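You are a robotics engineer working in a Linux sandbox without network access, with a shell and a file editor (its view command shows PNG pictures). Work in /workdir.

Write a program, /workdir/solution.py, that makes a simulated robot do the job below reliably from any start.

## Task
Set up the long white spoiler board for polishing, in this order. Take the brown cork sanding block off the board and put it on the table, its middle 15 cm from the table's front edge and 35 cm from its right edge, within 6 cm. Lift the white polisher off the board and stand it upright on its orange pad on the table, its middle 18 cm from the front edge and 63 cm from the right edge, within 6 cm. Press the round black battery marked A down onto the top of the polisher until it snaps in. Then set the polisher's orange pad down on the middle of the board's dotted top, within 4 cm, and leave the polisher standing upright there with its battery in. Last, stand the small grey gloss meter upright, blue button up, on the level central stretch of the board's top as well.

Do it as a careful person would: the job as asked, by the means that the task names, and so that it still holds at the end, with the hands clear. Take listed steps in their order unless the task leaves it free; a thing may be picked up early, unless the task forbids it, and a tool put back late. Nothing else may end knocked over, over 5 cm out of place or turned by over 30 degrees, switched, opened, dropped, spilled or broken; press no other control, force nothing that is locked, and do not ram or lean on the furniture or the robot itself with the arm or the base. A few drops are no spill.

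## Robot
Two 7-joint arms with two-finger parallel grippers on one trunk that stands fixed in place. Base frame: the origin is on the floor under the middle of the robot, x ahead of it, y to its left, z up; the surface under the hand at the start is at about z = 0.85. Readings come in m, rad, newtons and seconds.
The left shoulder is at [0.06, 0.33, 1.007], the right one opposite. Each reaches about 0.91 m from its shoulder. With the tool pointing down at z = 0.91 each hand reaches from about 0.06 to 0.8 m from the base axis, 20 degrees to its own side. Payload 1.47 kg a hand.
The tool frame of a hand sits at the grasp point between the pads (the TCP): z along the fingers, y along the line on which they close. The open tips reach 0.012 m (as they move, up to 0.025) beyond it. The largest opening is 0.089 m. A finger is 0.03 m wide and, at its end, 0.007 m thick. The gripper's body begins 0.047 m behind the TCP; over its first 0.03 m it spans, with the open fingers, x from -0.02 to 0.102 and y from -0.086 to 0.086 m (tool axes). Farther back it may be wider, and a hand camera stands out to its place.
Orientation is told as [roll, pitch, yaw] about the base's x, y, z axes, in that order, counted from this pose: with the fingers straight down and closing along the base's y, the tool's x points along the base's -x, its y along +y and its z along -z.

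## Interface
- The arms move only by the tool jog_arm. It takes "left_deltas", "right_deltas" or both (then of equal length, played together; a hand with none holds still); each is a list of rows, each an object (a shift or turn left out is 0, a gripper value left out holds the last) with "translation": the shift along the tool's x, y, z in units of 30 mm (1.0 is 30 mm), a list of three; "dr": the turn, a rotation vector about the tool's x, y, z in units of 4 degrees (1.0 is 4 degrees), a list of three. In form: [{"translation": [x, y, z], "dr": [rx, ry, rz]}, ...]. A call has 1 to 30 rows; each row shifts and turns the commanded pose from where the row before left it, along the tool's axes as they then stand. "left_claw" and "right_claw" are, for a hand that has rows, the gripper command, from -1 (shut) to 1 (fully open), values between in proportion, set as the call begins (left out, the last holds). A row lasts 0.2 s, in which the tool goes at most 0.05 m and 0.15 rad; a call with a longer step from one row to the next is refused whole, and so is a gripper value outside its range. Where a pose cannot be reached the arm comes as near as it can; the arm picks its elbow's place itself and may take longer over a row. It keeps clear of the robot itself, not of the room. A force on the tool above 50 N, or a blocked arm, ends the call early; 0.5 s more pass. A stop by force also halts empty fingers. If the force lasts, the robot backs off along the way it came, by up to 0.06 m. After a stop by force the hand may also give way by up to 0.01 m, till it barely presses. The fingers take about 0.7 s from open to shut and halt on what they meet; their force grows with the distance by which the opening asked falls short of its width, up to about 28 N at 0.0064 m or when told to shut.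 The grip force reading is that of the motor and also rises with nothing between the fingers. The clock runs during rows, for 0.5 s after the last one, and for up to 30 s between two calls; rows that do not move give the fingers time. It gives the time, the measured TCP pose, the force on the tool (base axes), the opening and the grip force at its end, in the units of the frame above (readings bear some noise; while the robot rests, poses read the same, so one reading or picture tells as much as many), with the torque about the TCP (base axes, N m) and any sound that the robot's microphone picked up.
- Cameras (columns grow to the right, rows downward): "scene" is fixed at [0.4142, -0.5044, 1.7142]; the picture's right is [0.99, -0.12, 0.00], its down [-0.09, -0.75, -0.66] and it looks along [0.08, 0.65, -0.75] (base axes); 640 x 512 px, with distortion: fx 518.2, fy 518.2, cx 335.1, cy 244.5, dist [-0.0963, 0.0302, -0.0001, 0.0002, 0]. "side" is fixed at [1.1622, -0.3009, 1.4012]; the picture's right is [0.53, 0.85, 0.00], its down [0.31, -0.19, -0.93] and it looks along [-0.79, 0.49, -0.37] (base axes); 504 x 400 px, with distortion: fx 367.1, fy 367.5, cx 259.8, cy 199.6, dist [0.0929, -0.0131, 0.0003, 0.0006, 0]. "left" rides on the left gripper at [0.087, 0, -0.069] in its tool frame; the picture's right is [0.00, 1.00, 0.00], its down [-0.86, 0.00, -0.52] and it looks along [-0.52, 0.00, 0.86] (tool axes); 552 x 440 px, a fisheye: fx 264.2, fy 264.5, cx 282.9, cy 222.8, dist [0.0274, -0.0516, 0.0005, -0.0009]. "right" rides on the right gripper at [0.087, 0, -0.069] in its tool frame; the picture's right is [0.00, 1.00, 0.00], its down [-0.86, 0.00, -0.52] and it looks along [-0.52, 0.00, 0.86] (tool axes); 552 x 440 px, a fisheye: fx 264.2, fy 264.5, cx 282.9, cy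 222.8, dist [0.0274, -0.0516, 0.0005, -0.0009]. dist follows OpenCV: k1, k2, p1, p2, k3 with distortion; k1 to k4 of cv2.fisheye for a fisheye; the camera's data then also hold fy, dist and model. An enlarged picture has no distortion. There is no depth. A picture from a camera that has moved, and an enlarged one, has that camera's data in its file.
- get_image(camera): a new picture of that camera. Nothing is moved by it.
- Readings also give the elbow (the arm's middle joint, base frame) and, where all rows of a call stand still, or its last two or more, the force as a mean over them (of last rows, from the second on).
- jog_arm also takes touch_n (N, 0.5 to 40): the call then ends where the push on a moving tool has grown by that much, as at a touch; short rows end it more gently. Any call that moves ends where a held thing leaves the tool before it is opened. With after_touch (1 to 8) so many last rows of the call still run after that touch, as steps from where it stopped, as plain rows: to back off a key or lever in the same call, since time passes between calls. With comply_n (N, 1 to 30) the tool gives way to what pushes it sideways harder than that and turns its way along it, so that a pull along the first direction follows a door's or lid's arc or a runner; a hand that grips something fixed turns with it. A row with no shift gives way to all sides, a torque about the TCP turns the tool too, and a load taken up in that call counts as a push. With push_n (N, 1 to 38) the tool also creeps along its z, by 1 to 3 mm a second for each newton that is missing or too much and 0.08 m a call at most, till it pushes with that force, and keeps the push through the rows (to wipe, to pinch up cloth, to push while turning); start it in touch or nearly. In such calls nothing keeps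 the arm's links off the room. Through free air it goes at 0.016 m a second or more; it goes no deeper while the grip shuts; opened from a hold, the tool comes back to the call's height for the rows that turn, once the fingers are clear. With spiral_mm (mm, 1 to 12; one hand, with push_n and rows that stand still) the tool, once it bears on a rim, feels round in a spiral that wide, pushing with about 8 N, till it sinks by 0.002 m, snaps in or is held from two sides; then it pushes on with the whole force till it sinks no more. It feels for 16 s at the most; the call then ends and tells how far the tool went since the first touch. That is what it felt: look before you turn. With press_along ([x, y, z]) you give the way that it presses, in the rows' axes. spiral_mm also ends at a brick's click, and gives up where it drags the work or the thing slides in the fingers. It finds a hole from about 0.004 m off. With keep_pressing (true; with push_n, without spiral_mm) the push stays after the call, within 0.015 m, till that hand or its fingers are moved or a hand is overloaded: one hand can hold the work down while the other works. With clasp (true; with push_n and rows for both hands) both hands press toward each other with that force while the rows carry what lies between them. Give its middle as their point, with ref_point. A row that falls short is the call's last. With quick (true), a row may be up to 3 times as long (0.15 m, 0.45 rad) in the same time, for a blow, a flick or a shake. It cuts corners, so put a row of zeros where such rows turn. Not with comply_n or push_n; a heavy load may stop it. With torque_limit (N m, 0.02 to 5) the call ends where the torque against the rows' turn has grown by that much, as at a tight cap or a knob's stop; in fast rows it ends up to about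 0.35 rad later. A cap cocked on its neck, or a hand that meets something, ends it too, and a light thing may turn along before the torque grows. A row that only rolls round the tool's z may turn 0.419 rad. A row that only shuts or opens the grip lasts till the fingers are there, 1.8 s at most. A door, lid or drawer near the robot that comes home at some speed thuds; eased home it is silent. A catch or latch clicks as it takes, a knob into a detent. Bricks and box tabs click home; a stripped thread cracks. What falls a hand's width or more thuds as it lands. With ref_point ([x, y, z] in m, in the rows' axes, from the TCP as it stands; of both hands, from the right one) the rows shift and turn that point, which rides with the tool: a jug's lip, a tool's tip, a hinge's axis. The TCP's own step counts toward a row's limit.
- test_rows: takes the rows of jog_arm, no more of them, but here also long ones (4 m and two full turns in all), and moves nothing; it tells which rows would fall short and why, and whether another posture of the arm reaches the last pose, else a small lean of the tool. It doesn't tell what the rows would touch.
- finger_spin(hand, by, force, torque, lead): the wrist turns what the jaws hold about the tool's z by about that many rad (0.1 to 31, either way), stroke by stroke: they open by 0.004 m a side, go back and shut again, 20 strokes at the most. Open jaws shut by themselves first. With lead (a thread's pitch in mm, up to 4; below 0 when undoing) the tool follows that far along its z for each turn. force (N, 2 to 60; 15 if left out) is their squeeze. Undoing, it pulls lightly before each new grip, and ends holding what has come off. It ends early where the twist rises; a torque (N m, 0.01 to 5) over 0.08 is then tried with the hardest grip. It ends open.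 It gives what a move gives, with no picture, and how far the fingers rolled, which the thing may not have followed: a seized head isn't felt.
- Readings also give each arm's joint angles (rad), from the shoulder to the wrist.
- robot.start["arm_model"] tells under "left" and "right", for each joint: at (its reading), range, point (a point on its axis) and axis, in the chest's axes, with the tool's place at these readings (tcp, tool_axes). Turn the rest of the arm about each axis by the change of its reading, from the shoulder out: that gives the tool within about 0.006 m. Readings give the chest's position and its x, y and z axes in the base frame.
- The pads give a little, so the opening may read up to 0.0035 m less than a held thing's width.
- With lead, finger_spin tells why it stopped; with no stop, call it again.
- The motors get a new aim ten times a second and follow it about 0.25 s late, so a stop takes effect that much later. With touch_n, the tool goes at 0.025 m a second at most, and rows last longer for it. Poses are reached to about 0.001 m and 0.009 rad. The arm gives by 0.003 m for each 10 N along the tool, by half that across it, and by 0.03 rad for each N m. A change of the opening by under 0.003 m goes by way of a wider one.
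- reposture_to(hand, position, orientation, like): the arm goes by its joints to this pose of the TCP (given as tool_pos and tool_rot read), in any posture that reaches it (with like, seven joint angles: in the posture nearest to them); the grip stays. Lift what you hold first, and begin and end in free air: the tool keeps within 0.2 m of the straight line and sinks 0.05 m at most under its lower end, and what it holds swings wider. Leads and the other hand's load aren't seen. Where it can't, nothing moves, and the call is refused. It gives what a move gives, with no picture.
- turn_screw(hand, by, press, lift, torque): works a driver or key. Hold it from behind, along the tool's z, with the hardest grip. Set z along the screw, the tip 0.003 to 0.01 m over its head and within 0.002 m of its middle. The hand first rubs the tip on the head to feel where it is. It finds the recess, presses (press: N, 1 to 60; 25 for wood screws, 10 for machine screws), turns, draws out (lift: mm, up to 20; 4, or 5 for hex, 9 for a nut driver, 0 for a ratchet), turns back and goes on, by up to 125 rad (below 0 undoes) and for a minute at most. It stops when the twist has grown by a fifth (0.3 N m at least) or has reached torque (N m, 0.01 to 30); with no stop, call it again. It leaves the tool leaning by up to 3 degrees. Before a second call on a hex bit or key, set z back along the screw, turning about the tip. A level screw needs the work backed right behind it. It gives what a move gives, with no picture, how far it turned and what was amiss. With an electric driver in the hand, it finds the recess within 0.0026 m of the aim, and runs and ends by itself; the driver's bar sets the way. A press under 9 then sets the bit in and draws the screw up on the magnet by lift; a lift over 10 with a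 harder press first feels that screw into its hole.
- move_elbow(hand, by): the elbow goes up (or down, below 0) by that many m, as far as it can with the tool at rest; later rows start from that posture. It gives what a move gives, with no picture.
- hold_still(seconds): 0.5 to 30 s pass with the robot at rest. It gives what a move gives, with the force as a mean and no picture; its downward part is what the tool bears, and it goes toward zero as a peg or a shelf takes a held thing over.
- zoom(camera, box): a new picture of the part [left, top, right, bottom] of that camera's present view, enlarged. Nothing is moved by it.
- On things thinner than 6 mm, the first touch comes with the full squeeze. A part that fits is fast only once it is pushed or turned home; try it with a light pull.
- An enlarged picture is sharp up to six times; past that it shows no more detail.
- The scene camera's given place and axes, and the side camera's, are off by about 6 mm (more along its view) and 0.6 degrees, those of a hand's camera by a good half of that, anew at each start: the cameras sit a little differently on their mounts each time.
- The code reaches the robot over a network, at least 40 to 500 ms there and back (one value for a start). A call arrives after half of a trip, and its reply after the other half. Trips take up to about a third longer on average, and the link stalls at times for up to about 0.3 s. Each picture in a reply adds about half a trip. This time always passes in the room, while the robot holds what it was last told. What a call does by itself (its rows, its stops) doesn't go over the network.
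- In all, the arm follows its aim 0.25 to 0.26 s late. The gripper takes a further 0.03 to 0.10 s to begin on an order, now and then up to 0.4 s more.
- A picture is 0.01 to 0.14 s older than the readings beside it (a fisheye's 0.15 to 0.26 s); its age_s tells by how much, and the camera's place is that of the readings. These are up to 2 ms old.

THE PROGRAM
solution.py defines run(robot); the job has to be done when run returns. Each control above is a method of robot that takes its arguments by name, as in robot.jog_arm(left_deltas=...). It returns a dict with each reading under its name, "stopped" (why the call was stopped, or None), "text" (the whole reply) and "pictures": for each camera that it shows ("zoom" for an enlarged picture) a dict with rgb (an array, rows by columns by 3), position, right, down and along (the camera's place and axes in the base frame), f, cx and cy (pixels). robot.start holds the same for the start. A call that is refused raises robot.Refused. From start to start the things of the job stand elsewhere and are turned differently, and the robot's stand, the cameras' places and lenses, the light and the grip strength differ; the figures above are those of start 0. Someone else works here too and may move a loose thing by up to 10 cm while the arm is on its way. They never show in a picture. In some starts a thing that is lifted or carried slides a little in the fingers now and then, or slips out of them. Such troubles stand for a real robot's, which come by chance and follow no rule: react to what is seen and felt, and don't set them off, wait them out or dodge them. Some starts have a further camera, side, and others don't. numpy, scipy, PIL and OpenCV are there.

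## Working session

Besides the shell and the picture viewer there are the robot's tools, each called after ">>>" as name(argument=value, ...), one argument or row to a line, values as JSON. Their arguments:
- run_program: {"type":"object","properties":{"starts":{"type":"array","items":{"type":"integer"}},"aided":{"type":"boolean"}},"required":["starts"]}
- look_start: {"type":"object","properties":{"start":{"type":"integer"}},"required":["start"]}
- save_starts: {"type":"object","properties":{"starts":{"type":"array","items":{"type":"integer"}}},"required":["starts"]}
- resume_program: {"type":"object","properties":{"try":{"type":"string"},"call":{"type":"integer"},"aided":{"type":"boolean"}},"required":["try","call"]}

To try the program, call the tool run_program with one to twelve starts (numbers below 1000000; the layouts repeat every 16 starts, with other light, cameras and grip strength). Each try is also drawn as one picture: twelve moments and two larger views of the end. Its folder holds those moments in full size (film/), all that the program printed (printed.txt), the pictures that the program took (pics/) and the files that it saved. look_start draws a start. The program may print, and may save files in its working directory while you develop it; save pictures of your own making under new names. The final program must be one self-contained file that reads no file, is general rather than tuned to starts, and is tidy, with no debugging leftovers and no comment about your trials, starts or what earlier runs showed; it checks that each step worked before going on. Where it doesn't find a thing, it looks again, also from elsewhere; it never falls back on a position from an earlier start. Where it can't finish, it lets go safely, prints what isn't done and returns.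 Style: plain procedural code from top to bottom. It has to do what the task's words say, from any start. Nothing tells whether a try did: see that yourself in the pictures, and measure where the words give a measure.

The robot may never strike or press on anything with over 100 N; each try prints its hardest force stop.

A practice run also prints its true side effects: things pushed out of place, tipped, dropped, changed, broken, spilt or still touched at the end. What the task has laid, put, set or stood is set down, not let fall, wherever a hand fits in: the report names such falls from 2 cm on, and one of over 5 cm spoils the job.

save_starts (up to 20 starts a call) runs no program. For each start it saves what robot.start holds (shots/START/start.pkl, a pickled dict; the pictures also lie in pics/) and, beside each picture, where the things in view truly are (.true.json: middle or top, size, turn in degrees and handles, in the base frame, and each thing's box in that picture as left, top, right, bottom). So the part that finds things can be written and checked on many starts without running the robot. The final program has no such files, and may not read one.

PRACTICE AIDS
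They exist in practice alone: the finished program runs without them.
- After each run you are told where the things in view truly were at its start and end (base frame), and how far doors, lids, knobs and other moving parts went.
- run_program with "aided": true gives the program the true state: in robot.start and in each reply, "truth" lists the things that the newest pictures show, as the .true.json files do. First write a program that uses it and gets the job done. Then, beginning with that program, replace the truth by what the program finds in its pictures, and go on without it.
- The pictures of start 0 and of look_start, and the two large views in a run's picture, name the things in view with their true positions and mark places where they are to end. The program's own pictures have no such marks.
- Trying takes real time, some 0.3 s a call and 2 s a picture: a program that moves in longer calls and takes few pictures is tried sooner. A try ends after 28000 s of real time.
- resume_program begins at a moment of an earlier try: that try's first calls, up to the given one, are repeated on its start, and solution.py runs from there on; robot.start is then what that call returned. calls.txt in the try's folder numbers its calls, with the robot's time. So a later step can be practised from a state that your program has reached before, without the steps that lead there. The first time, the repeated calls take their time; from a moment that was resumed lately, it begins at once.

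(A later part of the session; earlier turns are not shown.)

```bash
cd /workdir && sed -n 1,420p solution.py
```

```text
"""Set up the spoiler board for polishing.

A pose is [x, y, z, roll, pitch, yaw] as the robot reads it. A thing is a dict with the middle of its
foot ("at"), its "yaw" and its "size". All that is known of the room is kept in one dict, w.
"""
import itertools

import cv2
import numpy as np
from scipy.optimize import least_squares, minimize
from scipy.spatial.distance import cdist
from scipy.spatial.transform import Rotation

TABLE_Z = 0.85
BOARD_HEIGHT = 0.11
SIZES = {"block": (0.11, 0.062, 0.03), "meter": (0.116, 0.038, 0.066),
         "battery": (0.075, 0.075, 0.031), "polisher": (0.078, 0.078, 0.202), "tin": (0.106, 0.106, 0.036)}
GRIP_WIDTHS = {"block": 0.062, "meter": 0.038, "battery": 0.075, "polisher": 0.07}
WEIGHTS = {"block": 0.8, "meter": 3.2, "battery": 1.8, "polisher": 11.7}
LONG_THINGS = ("block", "meter")
SWITCH_HEIGHT = 0.118
SPIGOT = 0.007
HOVER = 0.05
FULL_OPENING = 0.089
TOOL_DOWN = np.diag([-1.0, 1.0, -1.0])
UP = np.array([0.0, 0.0, 1.0])
POINTING_DOWN = (1.0, -0.1, -0.6, 1.6, 0.0, 1.6, 0.0)
POINTING_AHEAD = (1.3, -0.1, -0.7, 2.3, -1.9, 0.8, -0.8)
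SIDE = {"left": 1, "right": -1}
OTHER = {"left": "right", "right": "left"}
CAMERA_PLACE = np.array([0.087, 0.0, -0.069])
FIELD_OF_VIEW = 1.04
# High poses from which to look the room over: hand, x, y, z and pitch.
LOOKOUTS = (("right", 0.36, -0.25, 1.27, 0.0), ("left", 0.46, 0.2, 1.27, -0.35),
            ("right", 0.32, -0.36, 1.33, 0.15), ("left", 0.42, 0.33, 1.33, -0.3),
            ("left", 0.44, 0.06, 1.33, -0.3), ("right", 0.3, -0.2, 1.36, -0.1))

# What is looked for: colour, weight, and (length, width, ahead of the middle, low, high, covered ends).
PARTS = {"block": [("cork", 1.0, (0.1096, 0.0615, 0, 0.0045, 0.0272))],
         "battery": [("black", 1.0, (0.0746, 0.0746, 0, 0.005, 0.0253))],
         "polisher": [("orange", 0.4, (0.072, 0.072, 0, 0.002, 0.035, "high")),
                      ("black", 0.4, (0.073, 0.073, 0, 0.03, 0.0677, "low high")),
                      ("black", 0.2, (0.073, 0.073, 0, 0.174, 0.202, "low"))],
         "meter": [("blue", 0.35, (0.015, 0.015, 0.028, 0.0667, 0.0723)),
                   ("grey", 0.45, (0.1127, 0.036, 0, 0.006, 0.0645)),
                   ("light", 0.2, (0.1127, 0.036, 0, 0.006, 0.0645))],
         "cup": [("black", 1.0, (0.073, 0.073, 0, 0.174, 0.202, "low"))],
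         "tin": [("red", 1.0, (0.101, 0.101, 0, 0.025, 0.033))]}
LEAST_CONTRAST = {"block": 0.6, "battery": 0.45, "polisher": 0.35, "meter": 0.45, "cup": 0.5, "tin": 0.6}


class Unfinished(Exception):
    """A step cannot be completed."""


# ---------------------------------------------------------------- geometry and the arms

def wrap(angle, period=2 * np.pi):
    return (angle + period / 2) % period - period / 2


def heading(yaw):
    return np.array([np.cos(yaw), np.sin(yaw), 0.0])


def yawed(yaw):
    return Rotation.from_euler("z", yaw).as_matrix()


def point_in(frame, ahead, left):
    return frame["at"] + yawed(frame["yaw"]) @ [ahead, left, 0]


def local_to(frame, points):
    """Base points as ahead, left and up from the place of a thing, the table or the board."""
    return (points - frame["at"]) @ yawed(frame["yaw"])


def axes_of(pose):
    """The tool's axes, as columns, for one pose or many."""
    return Rotation.from_euler("xyz", np.asarray(pose)[..., 3:]).as_matrix() @ TOOL_DOWN


def shifted(pose, by):
    return np.concatenate([pose[..., :3] + by, pose[..., 3:]], axis=-1)


def backed_off(pose, by):
    return shifted(pose, -by * axes_of(pose)[..., 2])


def pose_of(w, hand):
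    return np.array([*w["now"][hand + "_tool_pos"], *w["now"][hand + "_tool_rot"]])


def joints_of(w, hand):
    return np.array(w["now"][hand + "_joint angles"])


def arm_chain(w, hand, joints):
    """Tool places, tool axes, joint points and joint axes for rows of joint angles."""
    model = w["arms"][hand]
    turn = np.tile(np.array(w["now"]["chest axes"]).T, (len(joints), 1, 1))
    origin = np.tile(w["now"]["chest position"], (len(joints), 1))
    points, axes = [], []
    for i in range(7):
        point, axis = np.array(model["point"][i]), np.array(model["axis"][i])
        points.append(origin + turn @ point)
        axes.append(turn @ axis)
        turn = turn @ Rotation.from_rotvec(np.outer(joints[:, i] - model["at"][i], axis)).as_matrix()
        origin = points[-1] - turn @ point
    return (origin + turn @ np.array(model["tcp"]), turn @ np.array(model["tool_axes"]).T,
            np.stack(points, 1), np.stack(axes, 1))


def tip_reach(opening):
    """How far the fingertips stand beyond the TCP."""
    return 0.025 - 0.0635 + np.sqrt(0.0635 ** 2 - (max(opening - 0.012, 0) / 2) ** 2)


def hand_balls(opening):
    """The hand as balls [x, y, z, radius] in the tool's axes."""
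    tip, half = tip_reach(opening), opening / 2
    knuckle = np.interp(opening, [0, 0.044, 0.089], [0.052, 0.072, 0.086]) - 0.008
    balls = [[0.093, 0, -0.079, 0.02], [0.062, 0, -0.103, 0.01], [-0.044, 0, -0.097, 0.028],
             [0, 0, -0.068, 0.021], [0, 0, -0.19, 0.042], [0, 0, -0.24, 0.048]]
    for s in (1, -1):
        balls += [[x, s * (half + 0.005), tip - 0.0045, 0.0045] for x in (-0.011, 0.011)]
        balls += [[x, s * (half + 0.007), tip - z, 0.0065] for x in (-0.009, 0.009) for z in (0.016, 0.029)]
        balls += [[0, s * (half + 0.011), tip - 0.044, 0.011], [0, s * knuckle, tip - 0.072, 0.01],
                  [0, s * (half + 0.007 + knuckle) / 2, tip - 0.057, 0.009], [0, s * 0.031, -0.068, 0.021],
                  [0, s * 0.024, -0.1, 0.03], [0, s * 0.014, -0.14, 0.038]]
    return np.array(balls)


def arm_balls(points):
    """The forearm and elbow as balls in the base frame."""
    share = np.linspace(0, 1, 5)[:, None]
    middles = points[:, None, 3] * (1 - share) + points[:, None, 5] * share
    return np.concatenate([middles, np.full(middles.shape[:2] + (1,), 0.065)], axis=2)


def body_balls(w, hand, joints, tool_balls):
    place, turn, points, _ = arm_chain(w, hand, joints)
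    middles = place[:, None] + tool_balls[:, :3] @ turn.transpose(0, 2, 1)
    radii = np.broadcast_to(tool_balls[:, 3:], middles.shape[:2] + (1,))
    return np.concatenate([np.concatenate([middles, radii], axis=2), arm_balls(points)], axis=1)


def outline_points(thing, count=24):
    """Points round a thing's foot and round its top."""
    length, width, height = thing["size"]
    if length == width:
        angles = np.arange(count) * 2 * np.pi / count
        ring = np.c_[np.cos(angles), np.sin(angles)] * width / 2
    else:
        ring = np.array([[x * length / 2, y * width / 2] for x in (-1, 0, 1) for y in (-1, 1)])
    local = np.array([[x, y, z] for z in (0, height) for x, y in ring])
    return thing["at"] + local @ yawed(thing["yaw"]).T


def load_balls(thing, grasp):
    """A thing that is gripped at this pose, as balls in the tool's axes, with room for it to slide down."""
    foot, top = np.split(outline_points(thing, 8), 2)
    local = (np.vstack([foot - 0.02 * UP, (foot + top) / 2, top]) - grasp[:3]) @ axes_of(grasp)
    return np.c_[local, np.zeros(len(local))]


def gap_to_thing(thing, points):
    length, width, height = thing["size"]
    local = local_to(thing, points) - UP * height / 2
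    if length == width:
        over = np.stack([np.hypot(local[..., 0], local[..., 1]) - width / 2,
                         np.abs(local[..., 2]) - height / 2], axis=-1)
    else:
        over = np.abs(local) - np.array(thing["size"]) / 2
    return np.linalg.norm(np.maximum(over, 0), axis=-1) + np.minimum(over.max(axis=-1), 0)


def board_lip(along):
    """Where the board's overhanging front lip runs, at this distance from its middle."""
    return np.interp(np.abs(along), [0, 0.19, 0.24, 0.3, 0.39, 0.5, 0.55],
                     [-0.103, -0.095, -0.088, -0.075, -0.047, -0.007, 0.023])


def gap_to_board(w, points):
    """The board bows back and droops toward its ends, and its front face slopes down to the lip."""
    local = local_to(w["board"], points)
    deep, along = local[..., 0], np.abs(local[..., 1])
    above = local[..., 2] + np.interp(along, [0.38, 0.45, 0.55], [0, 0.015, 0.06])
    over_lip = local[..., 2] + np.interp(along, [0.12, 0.18, 0.3, 0.39, 0.5], [0.018, 0.026, 0.026, 0.034, 0.055])
    slope = np.interp(along, [0.3, 0.36, 0.42, 0.5], [0.7, 0.42, 0.42, 0.9]) * (over_lip > 0)
    before = (board_lip(along) + slope * np.minimum(over_lip, 0.03) - deep) / np.hypot(1, slope)
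    under = np.minimum(-over_lip - 0.015, -0.05 - deep)
    over = np.stack([np.maximum(above, under), before, along - 0.58], axis=-1)
    return np.linalg.norm(np.maximum(over, 0), axis=-1) + np.minimum(over.max(axis=-1), 0)


def gap_to_room(w, points, without=()):
    """Distance from points to the table, the screen at its right edge, the board and the things."""
    if not w["mapped"]:
        return points[..., 2] - TABLE_Z - 0.32
    local = local_to(w["table"], points)
    gaps = [local[..., 2], np.maximum(local[..., 1], 0.2 - local[..., 0]), gap_to_board(w, points)]
    gaps += [gap_to_thing(thing, points) for name, thing in w["things"].items() if name not in without]
    return np.min(gaps, axis=0)


def simulate(w, hand, joints, routes, tool_balls, without=(), steps=14):
    """Follow routes (route, waypoint, pose) as the arm would, by the least change of its joints.

    Gives, for each route and step, the joints, the margin left to the joints' ends (below zero
    where the pose is missed) and the least gap to the room and to the other arm.
    """
    limits = np.array(w["arms"][hand]["range"])
    limits[3] = [0.42, 3.0]
    other = body_balls(w, OTHER[hand], joints_of(w, OTHER[hand])[None], hand_balls(FULL_OPENING))[0]
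    other = other[other[:, 3] > 0.015]
    q = np.array(np.broadcast_to(joints, (len(routes), 7)))
    trail, margins, gaps = [], [], []
    for leg, share in itertools.product(range(routes.shape[1] - 1), np.arange(1, steps + 1) / steps):
        aim = routes[:, leg] * (1 - share) + routes[:, leg + 1] * share
        aim_axes = axes_of(aim)
        for _ in range(3):
            place, turn, points, axes = arm_chain(w, hand, q)
            twist = Rotation.from_matrix(aim_axes @ turn.transpose(0, 2, 1)).as_rotvec()
            error = np.c_[aim[:, :3] - place, twist]
            jacobian = np.concatenate([np.cross(axes, place[:, None] - points), axes], axis=2)
            square = jacobian.transpose(0, 2, 1) @ jacobian + 1e-4 * np.eye(6)
            q = q + np.clip((jacobian @ np.linalg.solve(square, error[..., None]))[..., 0], -0.4, 0.4)
        margin = np.minimum(q - limits[:, 0], limits[:, 1] - q).min(axis=1)
        margin = np.minimum(margin, 3 * (points[:, 3, 2] - points[:, 0, 2] - 0.08))
        margins.append(np.where(np.linalg.norm(error, axis=1) < 0.004, margin, -1))
        trail.append(q)
        if tool_balls is not None:
            balls = body_balls(w, hand, q, tool_balls)
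            apart = cdist(balls[..., :3].reshape(-1, 3), other[:, :3]) - other[:, 3] - 0.04
            gap = np.minimum(gap_to_room(w, balls[..., :3], without), apart.min(axis=1).reshape(len(q), -1))
            gaps.append((gap - balls[..., 3]).min(axis=1))
    return np.stack(trail, 1), np.stack(margins, 1), np.array(gaps).T


def nearest_turn(start, goal):
    """The goal with its yaw reached from the start the short way round."""
    goal = np.array(goal)
    goal[..., 5] = start[5] + wrap(goal[..., 5] - start[5])
    return goal


def poses_at(w, hand, joints):
    place, turn, _, _ = arm_chain(w, hand, joints)
    return np.c_[place, Rotation.from_matrix(turn @ TOOL_DOWN).as_euler("xyz")]


def rank_poses(w, hand, joints, poses, costs, way, tool_balls, without=(), least_gap=0.003):
    """Those of the poses that the arm can work at, best first, each as (cost, pose, posture on arrival).

    The arm sets out from the joints given, and tries each yaw both ways round.
    way(poses) gives the waypoints that the hand passes at the place.
    """
    start = poses_at(w, hand, np.array([joints]))[0]
    short = nearest_turn(start, poses)
    long = short - 2 * np.pi * np.outer(np.where(short[:, 5] > start[5], 1, -1), [0, 0, 0, 0, 0, 1])
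    poses, costs = np.vstack([short, long]), np.tile(costs, 2)
    local = np.stack(way(poses), axis=1)
    direct = np.stack([np.broadcast_to(start, poses.shape), local[:, 0]], axis=1)
    arrival, margins, _ = simulate(w, hand, joints, direct, None, steps=16)
    costs = costs + 0.4 * (margins < 0.1).sum(axis=1) + 0.1 * np.abs(poses[:, 5] - start[5])
    near = np.flatnonzero(margins[:, -1] > 0.1)
    if not len(near):
        return []
    poses, costs, arrival = poses[near], costs[near], arrival[near, -1]
    trail, margins, gaps = simulate(w, hand, arrival, local[near], tool_balls, without, steps=5)
    margin, gap = margins.min(axis=1), gaps.min(axis=1)
    costs += 4 * np.maximum(0.45 - margin, 0) + 150 * np.maximum(least_gap + 0.012 - gap, 0)
    costs += 2 * np.maximum(0.4 - trail[:, :, 5].min(axis=1), 0)
    return [(costs[i], poses[i], arrival[i]) for i in np.argsort(costs) if margin[i] > 0.1 and gap[i] > least_gap]


def random_routes(w, hand, start, joints, goal, posture, count, spread, level):
    """Routes of seven poses, from direct to roundabout.

    A level route keeps the tool's tilt. Else half of them follow the joints' own way to the posture.
    """
    random = np.random.default_rng(count)
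    goals = np.tile(nearest_turn(start, goal), (count, 1, 1))
    goals[2::3, 0, 5] -= 2 * np.pi * np.sign(goals[0, 0, 5] - start[5])
    share = np.sort(random.uniform(-0.3, 1.3, (count, 2, 1)).clip(0, 1), axis=1)
    share[:3] = [[1 / 3], [2 / 3]]
    scale = spread * np.linspace(0, 1, count)[:, None, None] * min(1, 0.3 + 4 * np.linalg.norm(goals[0] - start))
    vias = start + share * (goals - start)
    vias += scale * random.normal(0, 1, (count, 2, 6)) * [0.1, 0.1, 0.03, 0, 0 if level else 0.3, 0.5]
    vias[:, :, 2] += scale[:, 0] * random.uniform(0, 0.25, (count, 1))
    vias[1::2, :, 2] = vias[1::2, :, 2].max(axis=1, keepdims=True)
    vias[:, :, 4] = vias[:, :, 4].clip(-1.4, 1.4)
    corners = np.concatenate([np.tile(start, (count, 1, 1)), vias, goals], axis=1)
    routes = np.repeat(corners, 2, axis=1)
    routes = (routes[:, 1:] + routes[:, :-1]) / 2
    if level:
        return routes
    share = np.linspace(0, 1, 7)[:, None]
    bulge = scale * np.sin(np.pi * share)
    trail = joints + share * (posture - joints) + bulge * random.normal(0, 0.25, (count, 1, 7))
    jointwise = poses_at(w, hand, trail.reshape(-1, 7)).reshape(count, 7, 6)
    jointwise[:, :, 2] += bulge[..., 0] * random.uniform(0, 0.25, (count, 1))
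    jointwise[:, 0], jointwise[:, -1] = start, goal
    jointwise[:, :, 5] = np.unwrap(jointwise[:, :, 5], axis=1)
    return np.vstack([routes, jointwise])


def plan_route(w, hand, start, joints, goal, posture, tool_balls, level=False):
    """Waypoints that lead clear of everything to the goal and end near the posture, or None."""
    ends = np.array([[start, start], [goal, goal]])
    _, margins, gaps = simulate(w, hand, np.array([joints, posture]), ends, tool_balls, steps=1)
    least_margin, least_gap = min(0.1, margins[0, 0] - 0.03), min(0.02, gaps.min() - 0.004)

    def judge(routes, first_joints, steps):
        trail, margins, gaps = simulate(w, hand, first_joints, routes, tool_balls, steps=steps)
        legs = np.diff(routes, axis=1)
        astray = np.abs(trail[:, -1] - posture)[:, 3:].max(axis=1)
        costs = np.linalg.norm(legs[..., :3], axis=2).sum(axis=1) + 0.1 * np.abs(legs[..., 3:]).sum(axis=(1, 2))
        costs += 12 * np.maximum(0.045 - gaps, 0).mean(axis=1) + 10 * np.maximum(0.03 - gaps.min(axis=1), 0)
        costs += 2 * np.maximum(0.35 - margins.min(axis=1), 0) + 0.5 * astray
        costs += 0.1 * steps * np.abs(np.diff(trail, axis=1)).max(axis=(1, 2))
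        safe = (gaps.min(axis=1) > least_gap) & (margins.min(axis=1) > least_margin) & (astray < 0.6)
        return np.where(safe, costs, np.inf)

    # The best routes are tried again, more finely and with the elbow swung a little to either side.
    place, _, points, axes = arm_chain(w, hand, joints[None])
    swing = np.linalg.svd(np.c_[np.cross(axes[0], place - points[0]), axes[0]].T)[2][-1]
    for count, spread in ((45, 0.7), (240, 1.3)):
        routes = random_routes(w, hand, start, joints, goal, posture, count, spread, level)
        costs = judge(routes, joints, 6)
        routes = routes[np.argsort(costs)[:min(6, np.isfinite(costs).sum())]]
        if len(routes):
            swung = np.tile([joints - 0.03 * swing, joints + 0.03 * swing], (len(routes), 1))
            costs = judge(np.repeat(routes, 2, axis=0), swung, 14).reshape(-1, 2).max(axis=1)
            if np.isfinite(costs).any():
                return routes[np.argmin(costs), 1:]
    return None


# ---------------------------------------------------------------- moving

def rows_through(start, waypoints, step):
    """Rows for jog_arm that lead through the waypoints, setting out and arriving gently."""
    poses = np.vstack([start, waypoints])
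    legs = np.diff(poses, axis=0)
    effort = np.maximum(np.linalg.norm(legs[:, :3], axis=1) / step,
                        np.abs(legs[:, 3:]).sum(axis=1) / min(0.13, 4 * step + 0.01))
    marks = np.r_[0, np.cumsum(effort + 1e-9)]
    speeds = np.ones(int(marks[-1]) + 1)
    if step > 0.006:
        speeds = np.r_[0.3, 0.7, speeds[2:], 0.7, 0.3] if len(speeds) > 2 else np.r_[speeds, 1.0]
    stations = np.r_[0, np.cumsum(speeds)] / speeds.sum() * marks[-1]
    path = np.stack([np.interp(stations, marks, column) for column in poses.T], axis=1)
    turns = axes_of(path)
    return [{"translation": (turn.T @ shift / 0.03).tolist(),
             "dr": (Rotation.from_matrix(turn.T @ after).as_rotvec(degrees=True) / 4).tolist()}
            for turn, after, shift in zip(turns, turns[1:], np.diff(path[:, :3], axis=0))]


def jog(w, hand, rows, **options):
    """Run rows; gives the reason if they were stopped."""
    for first in range(0, len(rows), 30):
        w["now"] = w["robot"].jog_arm(**{hand + "_deltas": rows[first:first + 30]}, **options)
        if w["now"]["stopped"]:
            return w["now"]["stopped"]
    return None


def slide_to(w, hand, goal, step=0.015, **options):
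    """A short straight move, in one call, since a touch counts from the force at the call's start."""
    start = pose_of(w, hand)
    step = max(step, np.linalg.norm(goal[:3] - start[:3]) / 27)
    return jog(w, hand, rows_through(start, nearest_turn(start, goal), step), **options)


def settle_at(w, hand, goal):
    """Take out what a move has left of the way to the goal."""
    for _ in range(2):
        if np.linalg.norm(pose_of(w, hand)[:3] - goal[:3]) > 0.0008:
            slide_to(w, hand, goal)


def set_opening(w, hand, opening):
    jog(w, hand, [{}, {}], **{hand + "_claw": float(np.clip(2 * opening / FULL_OPENING - 1, -1, 1))})
    jog(w, hand, [{}, {}, {}])


def opening_of(w, hand):
    return w["now"][hand + "_grip_width"]


def travel(w, hand, goal, posture, load=None):
    """Go to the goal through free air; tells whether the hand got there."""
    balls = hand_balls(opening_of(w, hand))
    if load is not None:
        balls = np.vstack([balls, load])
    route = plan_route(w, hand, pose_of(w, hand), joints_of(w, hand), goal, posture, balls, load is not None)
    if route is None:
        return False
    stopped = jog(w, hand, rows_through(pose_of(w, hand), route, 0.04 if load is None else 0.022))
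    return not stopped and np.linalg.norm(pose_of(w, hand)[:3] - goal[:3]) < 0.025


def travel_to_any(w, hand, poses, costs, least_gap=0.02):
    """Bring the empty hand to the cheapest of these poses that it can get to."""
    ranked = rank_poses(w, hand, POINTING_DOWN, poses, costs, lambda p: [p, p],
                        hand_balls(opening_of(w, hand)), least_gap=least_gap)
    return any(travel(w, hand, pose, posture) for _, pose, posture in ranked[:5])


def park(w, hand):
    """Bring an empty hand out of the way, in front of its shoulder."""
    poses = [[0.3, SIDE[hand] * 0.42, 1.25, 0, 0, SIDE[hand] * yaw] for yaw in (1.0, 2.0, 3.0, 4.0)]
    if np.linalg.norm(pose_of(w, hand)[:3] - poses[0][:3]) > 0.03 and not travel_to_any(w, hand, poses, np.zeros(4)):
        raise Unfinished("the " + hand + " arm finds no way back")
```

>>> run_program(
  starts=[1008,1009,1010,1011,1012,1013,1014,1015,1016,1017,1018,1021],
  aided=false,
)

```text
start 1008: the program ran to its end; ended at 411 s after 158 calls; force stops 0; side effects: none; picture: runs/026_start1008/film.png
truly, at the start (base frame, m): sanding block middle [0.665, 0.26, 0.975], turned -49.0 degrees; front table strip top [0.39, 0.43, 0.85], turned -90.0 degrees; rotary polisher middle [0.68, 0.011, 1.077], turned -121.0 degrees; spoiler top top [0.705, 0.19, 0.96], turned -90.0 degrees; gloss meter middle [0.465, -0.032, 0.883], turned -18.0 degrees; read button middle [0.492, -0.041, 0.919], slid to -0.0 (shut 0.0, open 0.003); battery pack middle [0.42, 0.27, 0.865], turned -90.0 degrees; polisher switch middle [0.71, -0.016, 1.078], slid to -0.0 (shut 0.0, open 0.01)
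truly, at the end (base frame, m): sanding block middle [0.412, -0.202, 0.865], turned -45.0 degrees; front table strip top [0.39, 0.43, 0.85], turned -90.0 degrees; rotary polisher middle [0.699, 0.195, 1.076], turned -102.0 degrees; spoiler top top [0.705, 0.19, 0.96], turned -90.0 degrees; gloss meter middle [0.703, 0.03, 0.993], turned 90.0 degrees
truly, parts that move: read button slides from 0 (shut) to 3 (open) mm: -0 at the start, -0 to -0 on the way, -0 at the end; polisher switch slides from 0 (shut) to 10 (open) mm: -0 at the start, -0 to -0 on the way, -0 at the end; speed dial turns from 0 (shut) to 100 (open) degrees: 50 at the start, 50 to 50 on the way, 50 at the end; yellow backing plate turns from 0 (shut) to 360 (open) degrees: 0 at the start, -0.5 to 0 on the way, -0 at the end
The board is set up for polishing.

start 1009: the program ran to its end; ended at 561 s after 199 calls; force stops 0; side effects: gloss meter tipped; picture: runs/026_start1009/film.png
truly, at the start (base frame, m): sanding block middle [0.67, 0.364, 0.975], turned 23.0 degrees; front table strip top [0.39, 0.48, 0.85], turned -90.0 degrees; rotary polisher middle [0.68, 0.061, 1.077], turned -121.0 degrees; spoiler top top [0.705, 0.24, 0.96], turned -90.0 degrees; gloss meter middle [0.527, -0.187, 0.883], turned 77.0 degrees; read button middle [0.533, -0.16, 0.919], slid to -0.0 (shut 0.0, open 0.003)
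truly, at the end (base frame, m): sanding block middle [0.409, -0.15, 0.865], turned -91.0 degrees; front table strip top [0.39, 0.48, 0.85], turned -90.0 degrees; rotary polisher middle [0.709, 0.261, 1.076], turned -125.0 degrees; spoiler top top [0.705, 0.24, 0.96], turned -90.0 degrees; gloss meter middle [0.481, -0.161, 0.869], turned 82.0 degrees; battery pack middle [0.704, 0.256, 1.172], turned -86.0 degrees
truly, parts that move: read button slides from 0 (shut) to 3 (open) mm: -0 at the start, -0 to -0 on the way, -0 at the end; speed dial turns from 0 (shut) to 100 (open) degrees: 50 at the start, 50 to 50 on the way, 50 at the end; yellow backing plate turns from 0 (shut) to 360 (open) degrees: 0 at the start, 0 to 9.8 on the way, 9.8 at the end; polisher switch slides from 0 (shut) to 10 (open) mm: -0 at the start, -0 to -0 on the way, -0 at the end
The block is not in the fingers; looking for it again.
The meter is not in the fingers; looking for it again.
Stopped: the meter is not to be seen standing on the table or the board. Not done: meter on the board, last check.

start 1010: the program ran to its end; ended at 429 s after 159 calls; force stops 0; side effects: none; picture: runs/026_start1010/film.png
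truly, at the start (base frame, m): sanding block middle [0.769, 0.374, 0.975], turned 175.0 degrees; front table strip top [0.44, 0.48, 0.85], turned -90.0 degrees; rotary polisher middle [0.73, 0.061, 1.077], turned -121.0 degrees; spoiler top top [0.755, 0.24, 0.96], turned -90.0 degrees; gloss meter middle [0.632, -0.032, 0.883], turned 27.0 degrees
truly, at the end (base frame, m): sanding block middle [0.461, -0.154, 0.865], turned 180.0 degrees; front table strip top [0.44, 0.48, 0.85], turned -90.0 degrees; rotary polisher middle [0.756, 0.244, 1.076], turned -106.0 degrees; spoiler top top [0.755, 0.24, 0.96], turned -90.0 degrees; gloss meter middle [0.74, 0.057, 0.993], turned 50.0 degrees
truly, parts that move: speed dial turns from 0 (shut) to 100 (open) degrees: 50 at the start, 50 to 50 on the way, 50 at the end; yellow backing plate turns from 0 (shut) to 360 (open) degrees: 0 at the start, 0 to 0.6 on the way, 0.6 at the end; read button slides from 0 (shut) to 3 (open) mm: -0 at the start, -0 to -0 on the way, -0 at the end; polisher switch slides from 0 (shut) to 10 (open) mm: -0 at the start, -0 to -0 on the way, -0 at the end
The board is set up for polishing.

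start 1011: the program ran to its end; ended at 424 s after 162 calls; force stops 0; side effects: none; picture: runs/026_start1011/film.png
truly, at the start (base frame, m): sanding block middle [0.682, 0.37, 0.975], turned -48.0 degrees; front table strip top [0.34, 0.48, 0.85], turned -90.0 degrees; rotary polisher middle [0.63, 0.061, 1.077], turned -121.0 degrees; spoiler top top [0.655, 0.24, 0.96], turned -90.0 degrees; gloss meter middle [0.431, -0.257, 0.883], turned 10.0 degrees; polisher switch middle [0.661, 0.034, 1.078], slid to -0.0 (shut 0.0, open 0.01); read button middle [0.458, -0.252, 0.919], slid to -0.0 (shut 0.0, open 0.003); speed dial middle [0.665, 0.059, 1.078], turned to 50.0 degrees (shut 0.0, open 100.0); yellow backing plate middle [0.626, 0.054, 0.985], turned to 0.0 degrees (shut 0.0, open 360.0)
truly, at the end (base frame, m): sanding block middle [0.359, -0.153, 0.865], turned 0.0 degrees; front table strip top [0.34, 0.48, 0.85], turned -90.0 degrees; rotary polisher middle [0.653, 0.244, 1.076], turned -105.0 degrees; spoiler top top [0.655, 0.24, 0.96], turned -90.0 degrees; gloss meter middle [0.654, 0.078, 0.993], turned -90.0 degrees; battery pack middle [0.649, 0.237, 1.172], turned -93.0 degrees; tin lid middle [0.545, -0.41, 0.877], turned -115.0 degrees
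truly, parts that move: polisher switch slides from 0 (shut) to 10 (open) mm: -0 at the start, -0 to -0 on the way, -0 at the end; read button slides from 0 (shut) to 3 (open) mm: -0 at the start, -0 to -0 on the way, -0 at the end; speed dial turns from 0 (shut) to 100 (open) degrees: 50 at the start, 50 to 50 on the way, 50 at the end; yellow backing plate turns from 0 (shut) to 360 (open) degrees: 0 at the start, 0 to 0.3 on the way, 0 at the end
The board is set up for polishing.

start 1012: the program ran to its end; ended at 484 s after 169 calls; force stops 0; side effects: none; picture: runs/026_start1012/film.png
truly, at the start (base frame, m): sanding block middle [0.736, 0.262, 0.975], turned 51.0 degrees; front table strip top [0.39, 0.43, 0.85], turned -90.0 degrees; rotary polisher middle [0.68, 0.011, 1.077], turned -121.0 degrees; spoiler top top [0.705, 0.19, 0.96], turned -90.0 degrees; gloss meter middle [0.562, -0.025, 0.883], turned -85.0 degrees; battery pack middle [0.42, 0.27, 0.865], turned -90.0 degrees; read button middle [0.564, -0.053, 0.919], slid to -0.0 (shut 0.0, open 0.003)
truly, at the end (base frame, m): sanding block middle [0.413, -0.199, 0.865], turned 0.0 degrees; front table strip top [0.39, 0.43, 0.85], turned -90.0 degrees; rotary polisher middle [0.703, 0.194, 1.076], turned -103.0 degrees; spoiler top top [0.705, 0.19, 0.96], turned -90.0 degrees; gloss meter middle [0.705, 0.029, 0.993], turned -109.0 degrees
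truly, parts that move: read button slides from 0 (shut) to 3 (open) mm: -0 at the start, -0 to -0 on the way, -0 at the end; yellow backing plate turns from 0 (shut) to 360 (open) degrees: 0 at the start, -0.4 to 0.5 on the way, 0.5 at the end; polisher switch slides from 0 (shut) to 10 (open) mm: -0 at the start, -0 to -0 on the way, -0 at the end; speed dial turns from 0 (shut) to 100 (open) degrees: 50 at the start, 50 to 50 on the way, 50 at the end
The board is set up for polishing.

start 1013: the program ran to its end; ended at 442 s after 159 calls; force stops 0; side effects: none; picture: runs/026_start1013/film.png
truly, at the start (base frame, m): sanding block middle [0.709, 0.199, 0.975], turned -32.0 degrees; front table strip top [0.39, 0.43, 0.85], turned -90.0 degrees; rotary polisher middle [0.68, 0.011, 1.077], turned -121.0 degrees; spoiler top top [0.705, 0.19, 0.96], turned -90.0 degrees; gloss meter middle [0.563, -0.245, 0.883], turned -44.0 degrees; battery pack middle [0.42, 0.27, 0.865], turned -90.0 degrees; polisher switch middle [0.71, -0.016, 1.078], slid to -0.0 (shut 0.0, open 0.01)
truly, at the end (base frame, m): sanding block middle [0.414, -0.203, 0.865], turned -90.0 degrees; front table strip top [0.39, 0.43, 0.85], turned -90.0 degrees; rotary polisher middle [0.704, 0.205, 1.076], turned -103.0 degrees; gloss meter middle [0.703, 0.037, 0.993], turned 71.0 degrees
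truly, parts that move: polisher switch slides from 0 (shut) to 10 (open) mm: -0 at the start, -0 to -0 on the way, -0 at the end; read button slides from 0 (shut) to 3 (open) mm: -0 at the start, -0 to -0 on the way, -0 at the end; speed dial turns from 0 (shut) to 100 (open) degrees: 50 at the start, 50 to 50 on the way, 50 at the end; yellow backing plate turns from 0 (shut) to 360 (open) degrees: 0 at the start, 0 to 1.4 on the way, 1 at the end
The board is set up for polishing.

start 1014: the program ran to its end; ended at 520 s after 195 calls; force stops 0; side effects: none; picture: runs/026_start1014/film.png
truly, at the start (base frame, m): sanding block middle [0.706, 0.368, 0.975], turned -39.0 degrees; front table strip top [0.39, 0.48, 0.85], turned -90.0 degrees; rotary polisher middle [0.68, 0.061, 1.077], turned -121.0 degrees; spoiler top top [0.705, 0.24, 0.96], turned -90.0 degrees; gloss meter middle [0.634, -0.168, 0.883], turned -80.0 degrees; battery pack middle [0.42, 0.32, 0.865], turned -90.0 degrees
truly, at the end (base frame, m): sanding block middle [0.412, -0.152, 0.865], turned -45.0 degrees; front table strip top [0.39, 0.48, 0.85], turned -90.0 degrees; rotary polisher middle [0.701, 0.245, 1.076], turned -101.0 degrees; spoiler top top [0.705, 0.24, 0.96], turned -90.0 degrees; gloss meter middle [0.705, 0.081, 0.993], turned -110.0 degrees; battery pack middle [0.698, 0.237, 1.172], turned -90.0 degrees
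truly, parts that move: yellow backing plate turns from 0 (shut) to 360 (open) degrees: 0 at the start, 0 to 1 on the way, 1 at the end; read button slides from 0 (shut) to 3 (open) mm: -0 at the start, -0 to -0 on the way, -0 at the end; polisher switch slides from 0 (shut) to 10 (open) mm: -0 at the start, -0 to -0 on the way, -0 at the end; speed dial turns from 0 (shut) to 100 (open) degrees: 50 at the start, 50 to 50 on the way, 50 at the end
The board is set up for polishing.

start 1015: the program ran to its end; ended at 427 s after 160 calls; force stops 0; side effects: none; picture: runs/026_start1015/film.png
truly, at the start (base frame, m): sanding block middle [0.698, 0.408, 0.975], turned 3.0 degrees; front table strip top [0.39, 0.48, 0.85], turned -90.0 degrees; rotary polisher middle [0.68, 0.061, 1.077], turned -121.0 degrees; spoiler top top [0.705, 0.24, 0.96], turned -90.0 degrees; gloss meter middle [0.383, -0.022, 0.883], turned -26.0 degrees; read button middle [0.408, -0.034, 0.919], slid to -0.0 (shut 0.0, open 0.003); battery pack middle [0.42, 0.32, 0.865], turned -90.0 degrees
truly, at the end (base frame, m): sanding block middle [0.411, -0.152, 0.865], turned 0.0 degrees; front table strip top [0.39, 0.48, 0.85], turned -90.0 degrees; rotary polisher middle [0.704, 0.246, 1.077], turned -106.0 degrees; spoiler top top [0.705, 0.24, 0.96], turned -90.0 degrees; gloss meter middle [0.705, 0.08, 0.993], turned 70.0 degrees; battery pack middle [0.7, 0.239, 1.172], turned -94.0 degrees
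truly, parts that move: read button slides from 0 (shut) to 3 (open) mm: -0 at the start, -0 to -0 on the way, -0 at the end; speed dial turns from 0 (shut) to 100 (open) degrees: 50 at the start, 50 to 50 on the way, 50 at the end; yellow backing plate turns from 0 (shut) to 360 (open) degrees: 0 at the start, 0 to 0.4 on the way, 0.4 at the end; polisher switch slides from 0 (shut) to 10 (open) mm: -0 at the start, -0 to -0 on the way, -0 at the end
The board is set up for polishing.

start 1016: the program ran to its end; ended at 432 s after 177 calls; force stops 0; side effects: none; picture: runs/026_start1016/film.png
truly, at the start (base frame, m): sanding block middle [0.724, 0.26, 0.975], turned 157.0 degrees; front table strip top [0.39, 0.43, 0.85], turned -90.0 degrees; rotary polisher middle [0.68, 0.011, 1.077], turned -121.0 degrees; spoiler top top [0.705, 0.19, 0.96], turned -90.0 degrees; gloss meter middle [0.564, -0.281, 0.883], turned 8.0 degrees; battery pack middle [0.42, 0.27, 0.865], turned -90.0 degrees
truly, at the end (base frame, m): sanding block middle [0.412, -0.2, 0.865], turned 135.0 degrees; front table strip top [0.39, 0.43, 0.85], turned -90.0 degrees; rotary polisher middle [0.703, 0.194, 1.076], turned -103.0 degrees; spoiler top top [0.705, 0.19, 0.96], turned -90.0 degrees; gloss meter middle [0.705, 0.029, 0.993], turned 70.0 degrees
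truly, parts that move: read button slides from 0 (shut) to 3 (open) mm: -0 at the start, -0 to -0 on the way, -0 at the end; yellow backing plate turns from 0 (shut) to 360 (open) degrees: 0 at the start, -0.9 to 0 on the way, -0.9 at the end; polisher switch slides from 0 (shut) to 10 (open) mm: -0 at the start, -0 to -0 on the way, -0 at the end; speed dial turns from 0 (shut) to 100 (open) degrees: 50 at the start, 50 to 50 on the way, 50 at the end
The block is not in the fingers; looking for it again.
The board is set up for polishing.

start 1017: the program ran to its end; ended at 426 s after 161 calls; force stops 0; side effects: none; picture: runs/026_start1017/film.png
truly, at the start (base frame, m): sanding block middle [0.72, 0.184, 0.975], turned 13.0 degrees; front table strip top [0.44, 0.43, 0.85], turned -90.0 degrees; rotary polisher middle [0.73, 0.011, 1.077], turned -121.0 degrees; spoiler top top [0.755, 0.19, 0.96], turned -90.0 degrees; gloss meter middle [0.6, -0.127, 0.883], turned -66.0 degrees; battery pack middle [0.47, 0.27, 0.865], turned -90.0 degrees
truly, at the end (base frame, m): sanding block middle [0.455, -0.2, 0.865], turned 0.0 degrees; front table strip top [0.44, 0.43, 0.85], turned -90.0 degrees; rotary polisher middle [0.751, 0.198, 1.076], turned -101.0 degrees; spoiler top top [0.755, 0.19, 0.96], turned -90.0 degrees; gloss meter middle [0.753, 0.03, 0.993], turned 49.0 degrees
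truly, parts that move: read button slides from 0 (shut) to 3 (open) mm: -0 at the start, -0 to -0 on the way, -0 at the end; yellow backing plate turns from 0 (shut) to 360 (open) degrees: 0 at the start, 0 to 0.9 on the way, 0.9 at the end; polisher switch slides from 0 (shut) to 10 (open) mm: -0 at the start, -0 to -0 on the way, -0 at the end; speed dial turns from 0 (shut) to 100 (open) degrees: 50 at the start, 50 to 50 on the way, 50 at the end
The board is set up for polishing.

start 1018: the program ran to its end; ended at 441 s after 168 calls; force stops 0; side effects: none; picture: runs/026_start1018/film.png
truly, at the start (base frame, m): sanding block middle [0.753, 0.282, 0.975], turned 142.0 degrees; front table strip top [0.44, 0.43, 0.85], turned -90.0 degrees; rotary polisher middle [0.73, 0.011, 1.077], turned -121.0 degrees; spoiler top top [0.755, 0.19, 0.96], turned -90.0 degrees; gloss meter middle [0.538, -0.064, 0.883], turned -54.0 degrees; read button middle [0.555, -0.087, 0.919], slid to -0.0 (shut 0.0, open 0.003)
truly, at the end (base frame, m): sanding block middle [0.461, -0.201, 0.865], turned 90.0 degrees; front table strip top [0.44, 0.43, 0.85], turned -90.0 degrees; rotary polisher middle [0.754, 0.197, 1.076], turned -102.0 degrees; spoiler top top [0.755, 0.19, 0.96], turned -90.0 degrees; gloss meter middle [0.753, 0.028, 0.993], turned 50.0 degrees
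truly, parts that move: read button slides from 0 (shut) to 3 (open) mm: -0 at the start, -0 to -0 on the way, -0 at the end; speed dial turns from 0 (shut) to 100 (open) degrees: 50 at the start, 50 to 50 on the way, 50 at the end; yellow backing plate turns from 0 (shut) to 360 (open) degrees: 0 at the start, 0 to 2.4 on the way, 2.4 at the end; polisher switch slides from 0 (shut) to 10 (open) mm: -0 at the start, -0 to -0 on the way, -0 at the end
The board is set up for polishing.

start 1021: the program ran to its end; ended at 415 s after 158 calls; force stops 0; side effects: none; picture: runs/026_start1021/film.png
truly, at the start (base frame, m): sanding block middle [0.738, 0.258, 0.975], turned -96.0 degrees; front table strip top [0.39, 0.43, 0.85], turned -90.0 degrees; rotary polisher middle [0.68, 0.011, 1.077], turned -121.0 degrees; spoiler top top [0.705, 0.19, 0.96], turned -90.0 degrees; gloss meter middle [0.573, -0.126, 0.883], turned 75.0 degrees
truly, at the end (base frame, m): sanding block middle [0.41, -0.207, 0.865], turned -90.0 degrees; front table strip top [0.39, 0.43, 0.85], turned -90.0 degrees; rotary polisher middle [0.704, 0.197, 1.076], turned -103.0 degrees; spoiler top top [0.705, 0.19, 0.96], turned -90.0 degrees; gloss meter middle [0.703, 0.03, 0.993], turned 70.0 degrees
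truly, parts that move: read button slides from 0 (shut) to 3 (open) mm: -0 at the start, -0 to -0 on the way, -0 at the end; yellow backing plate turns from 0 (shut) to 360 (open) degrees: 0 at the start, 0 to 0.7 on the way, 0.5 at the end; polisher switch slides from 0 (shut) to 10 (open) mm: -0 at the start, -0 to -0 on the way, -0 at the end; speed dial turns from 0 (shut) to 100 (open) degrees: 50 at the start, 50 to 50 on the way, 50 at the end
The board is set up for polishing.
```

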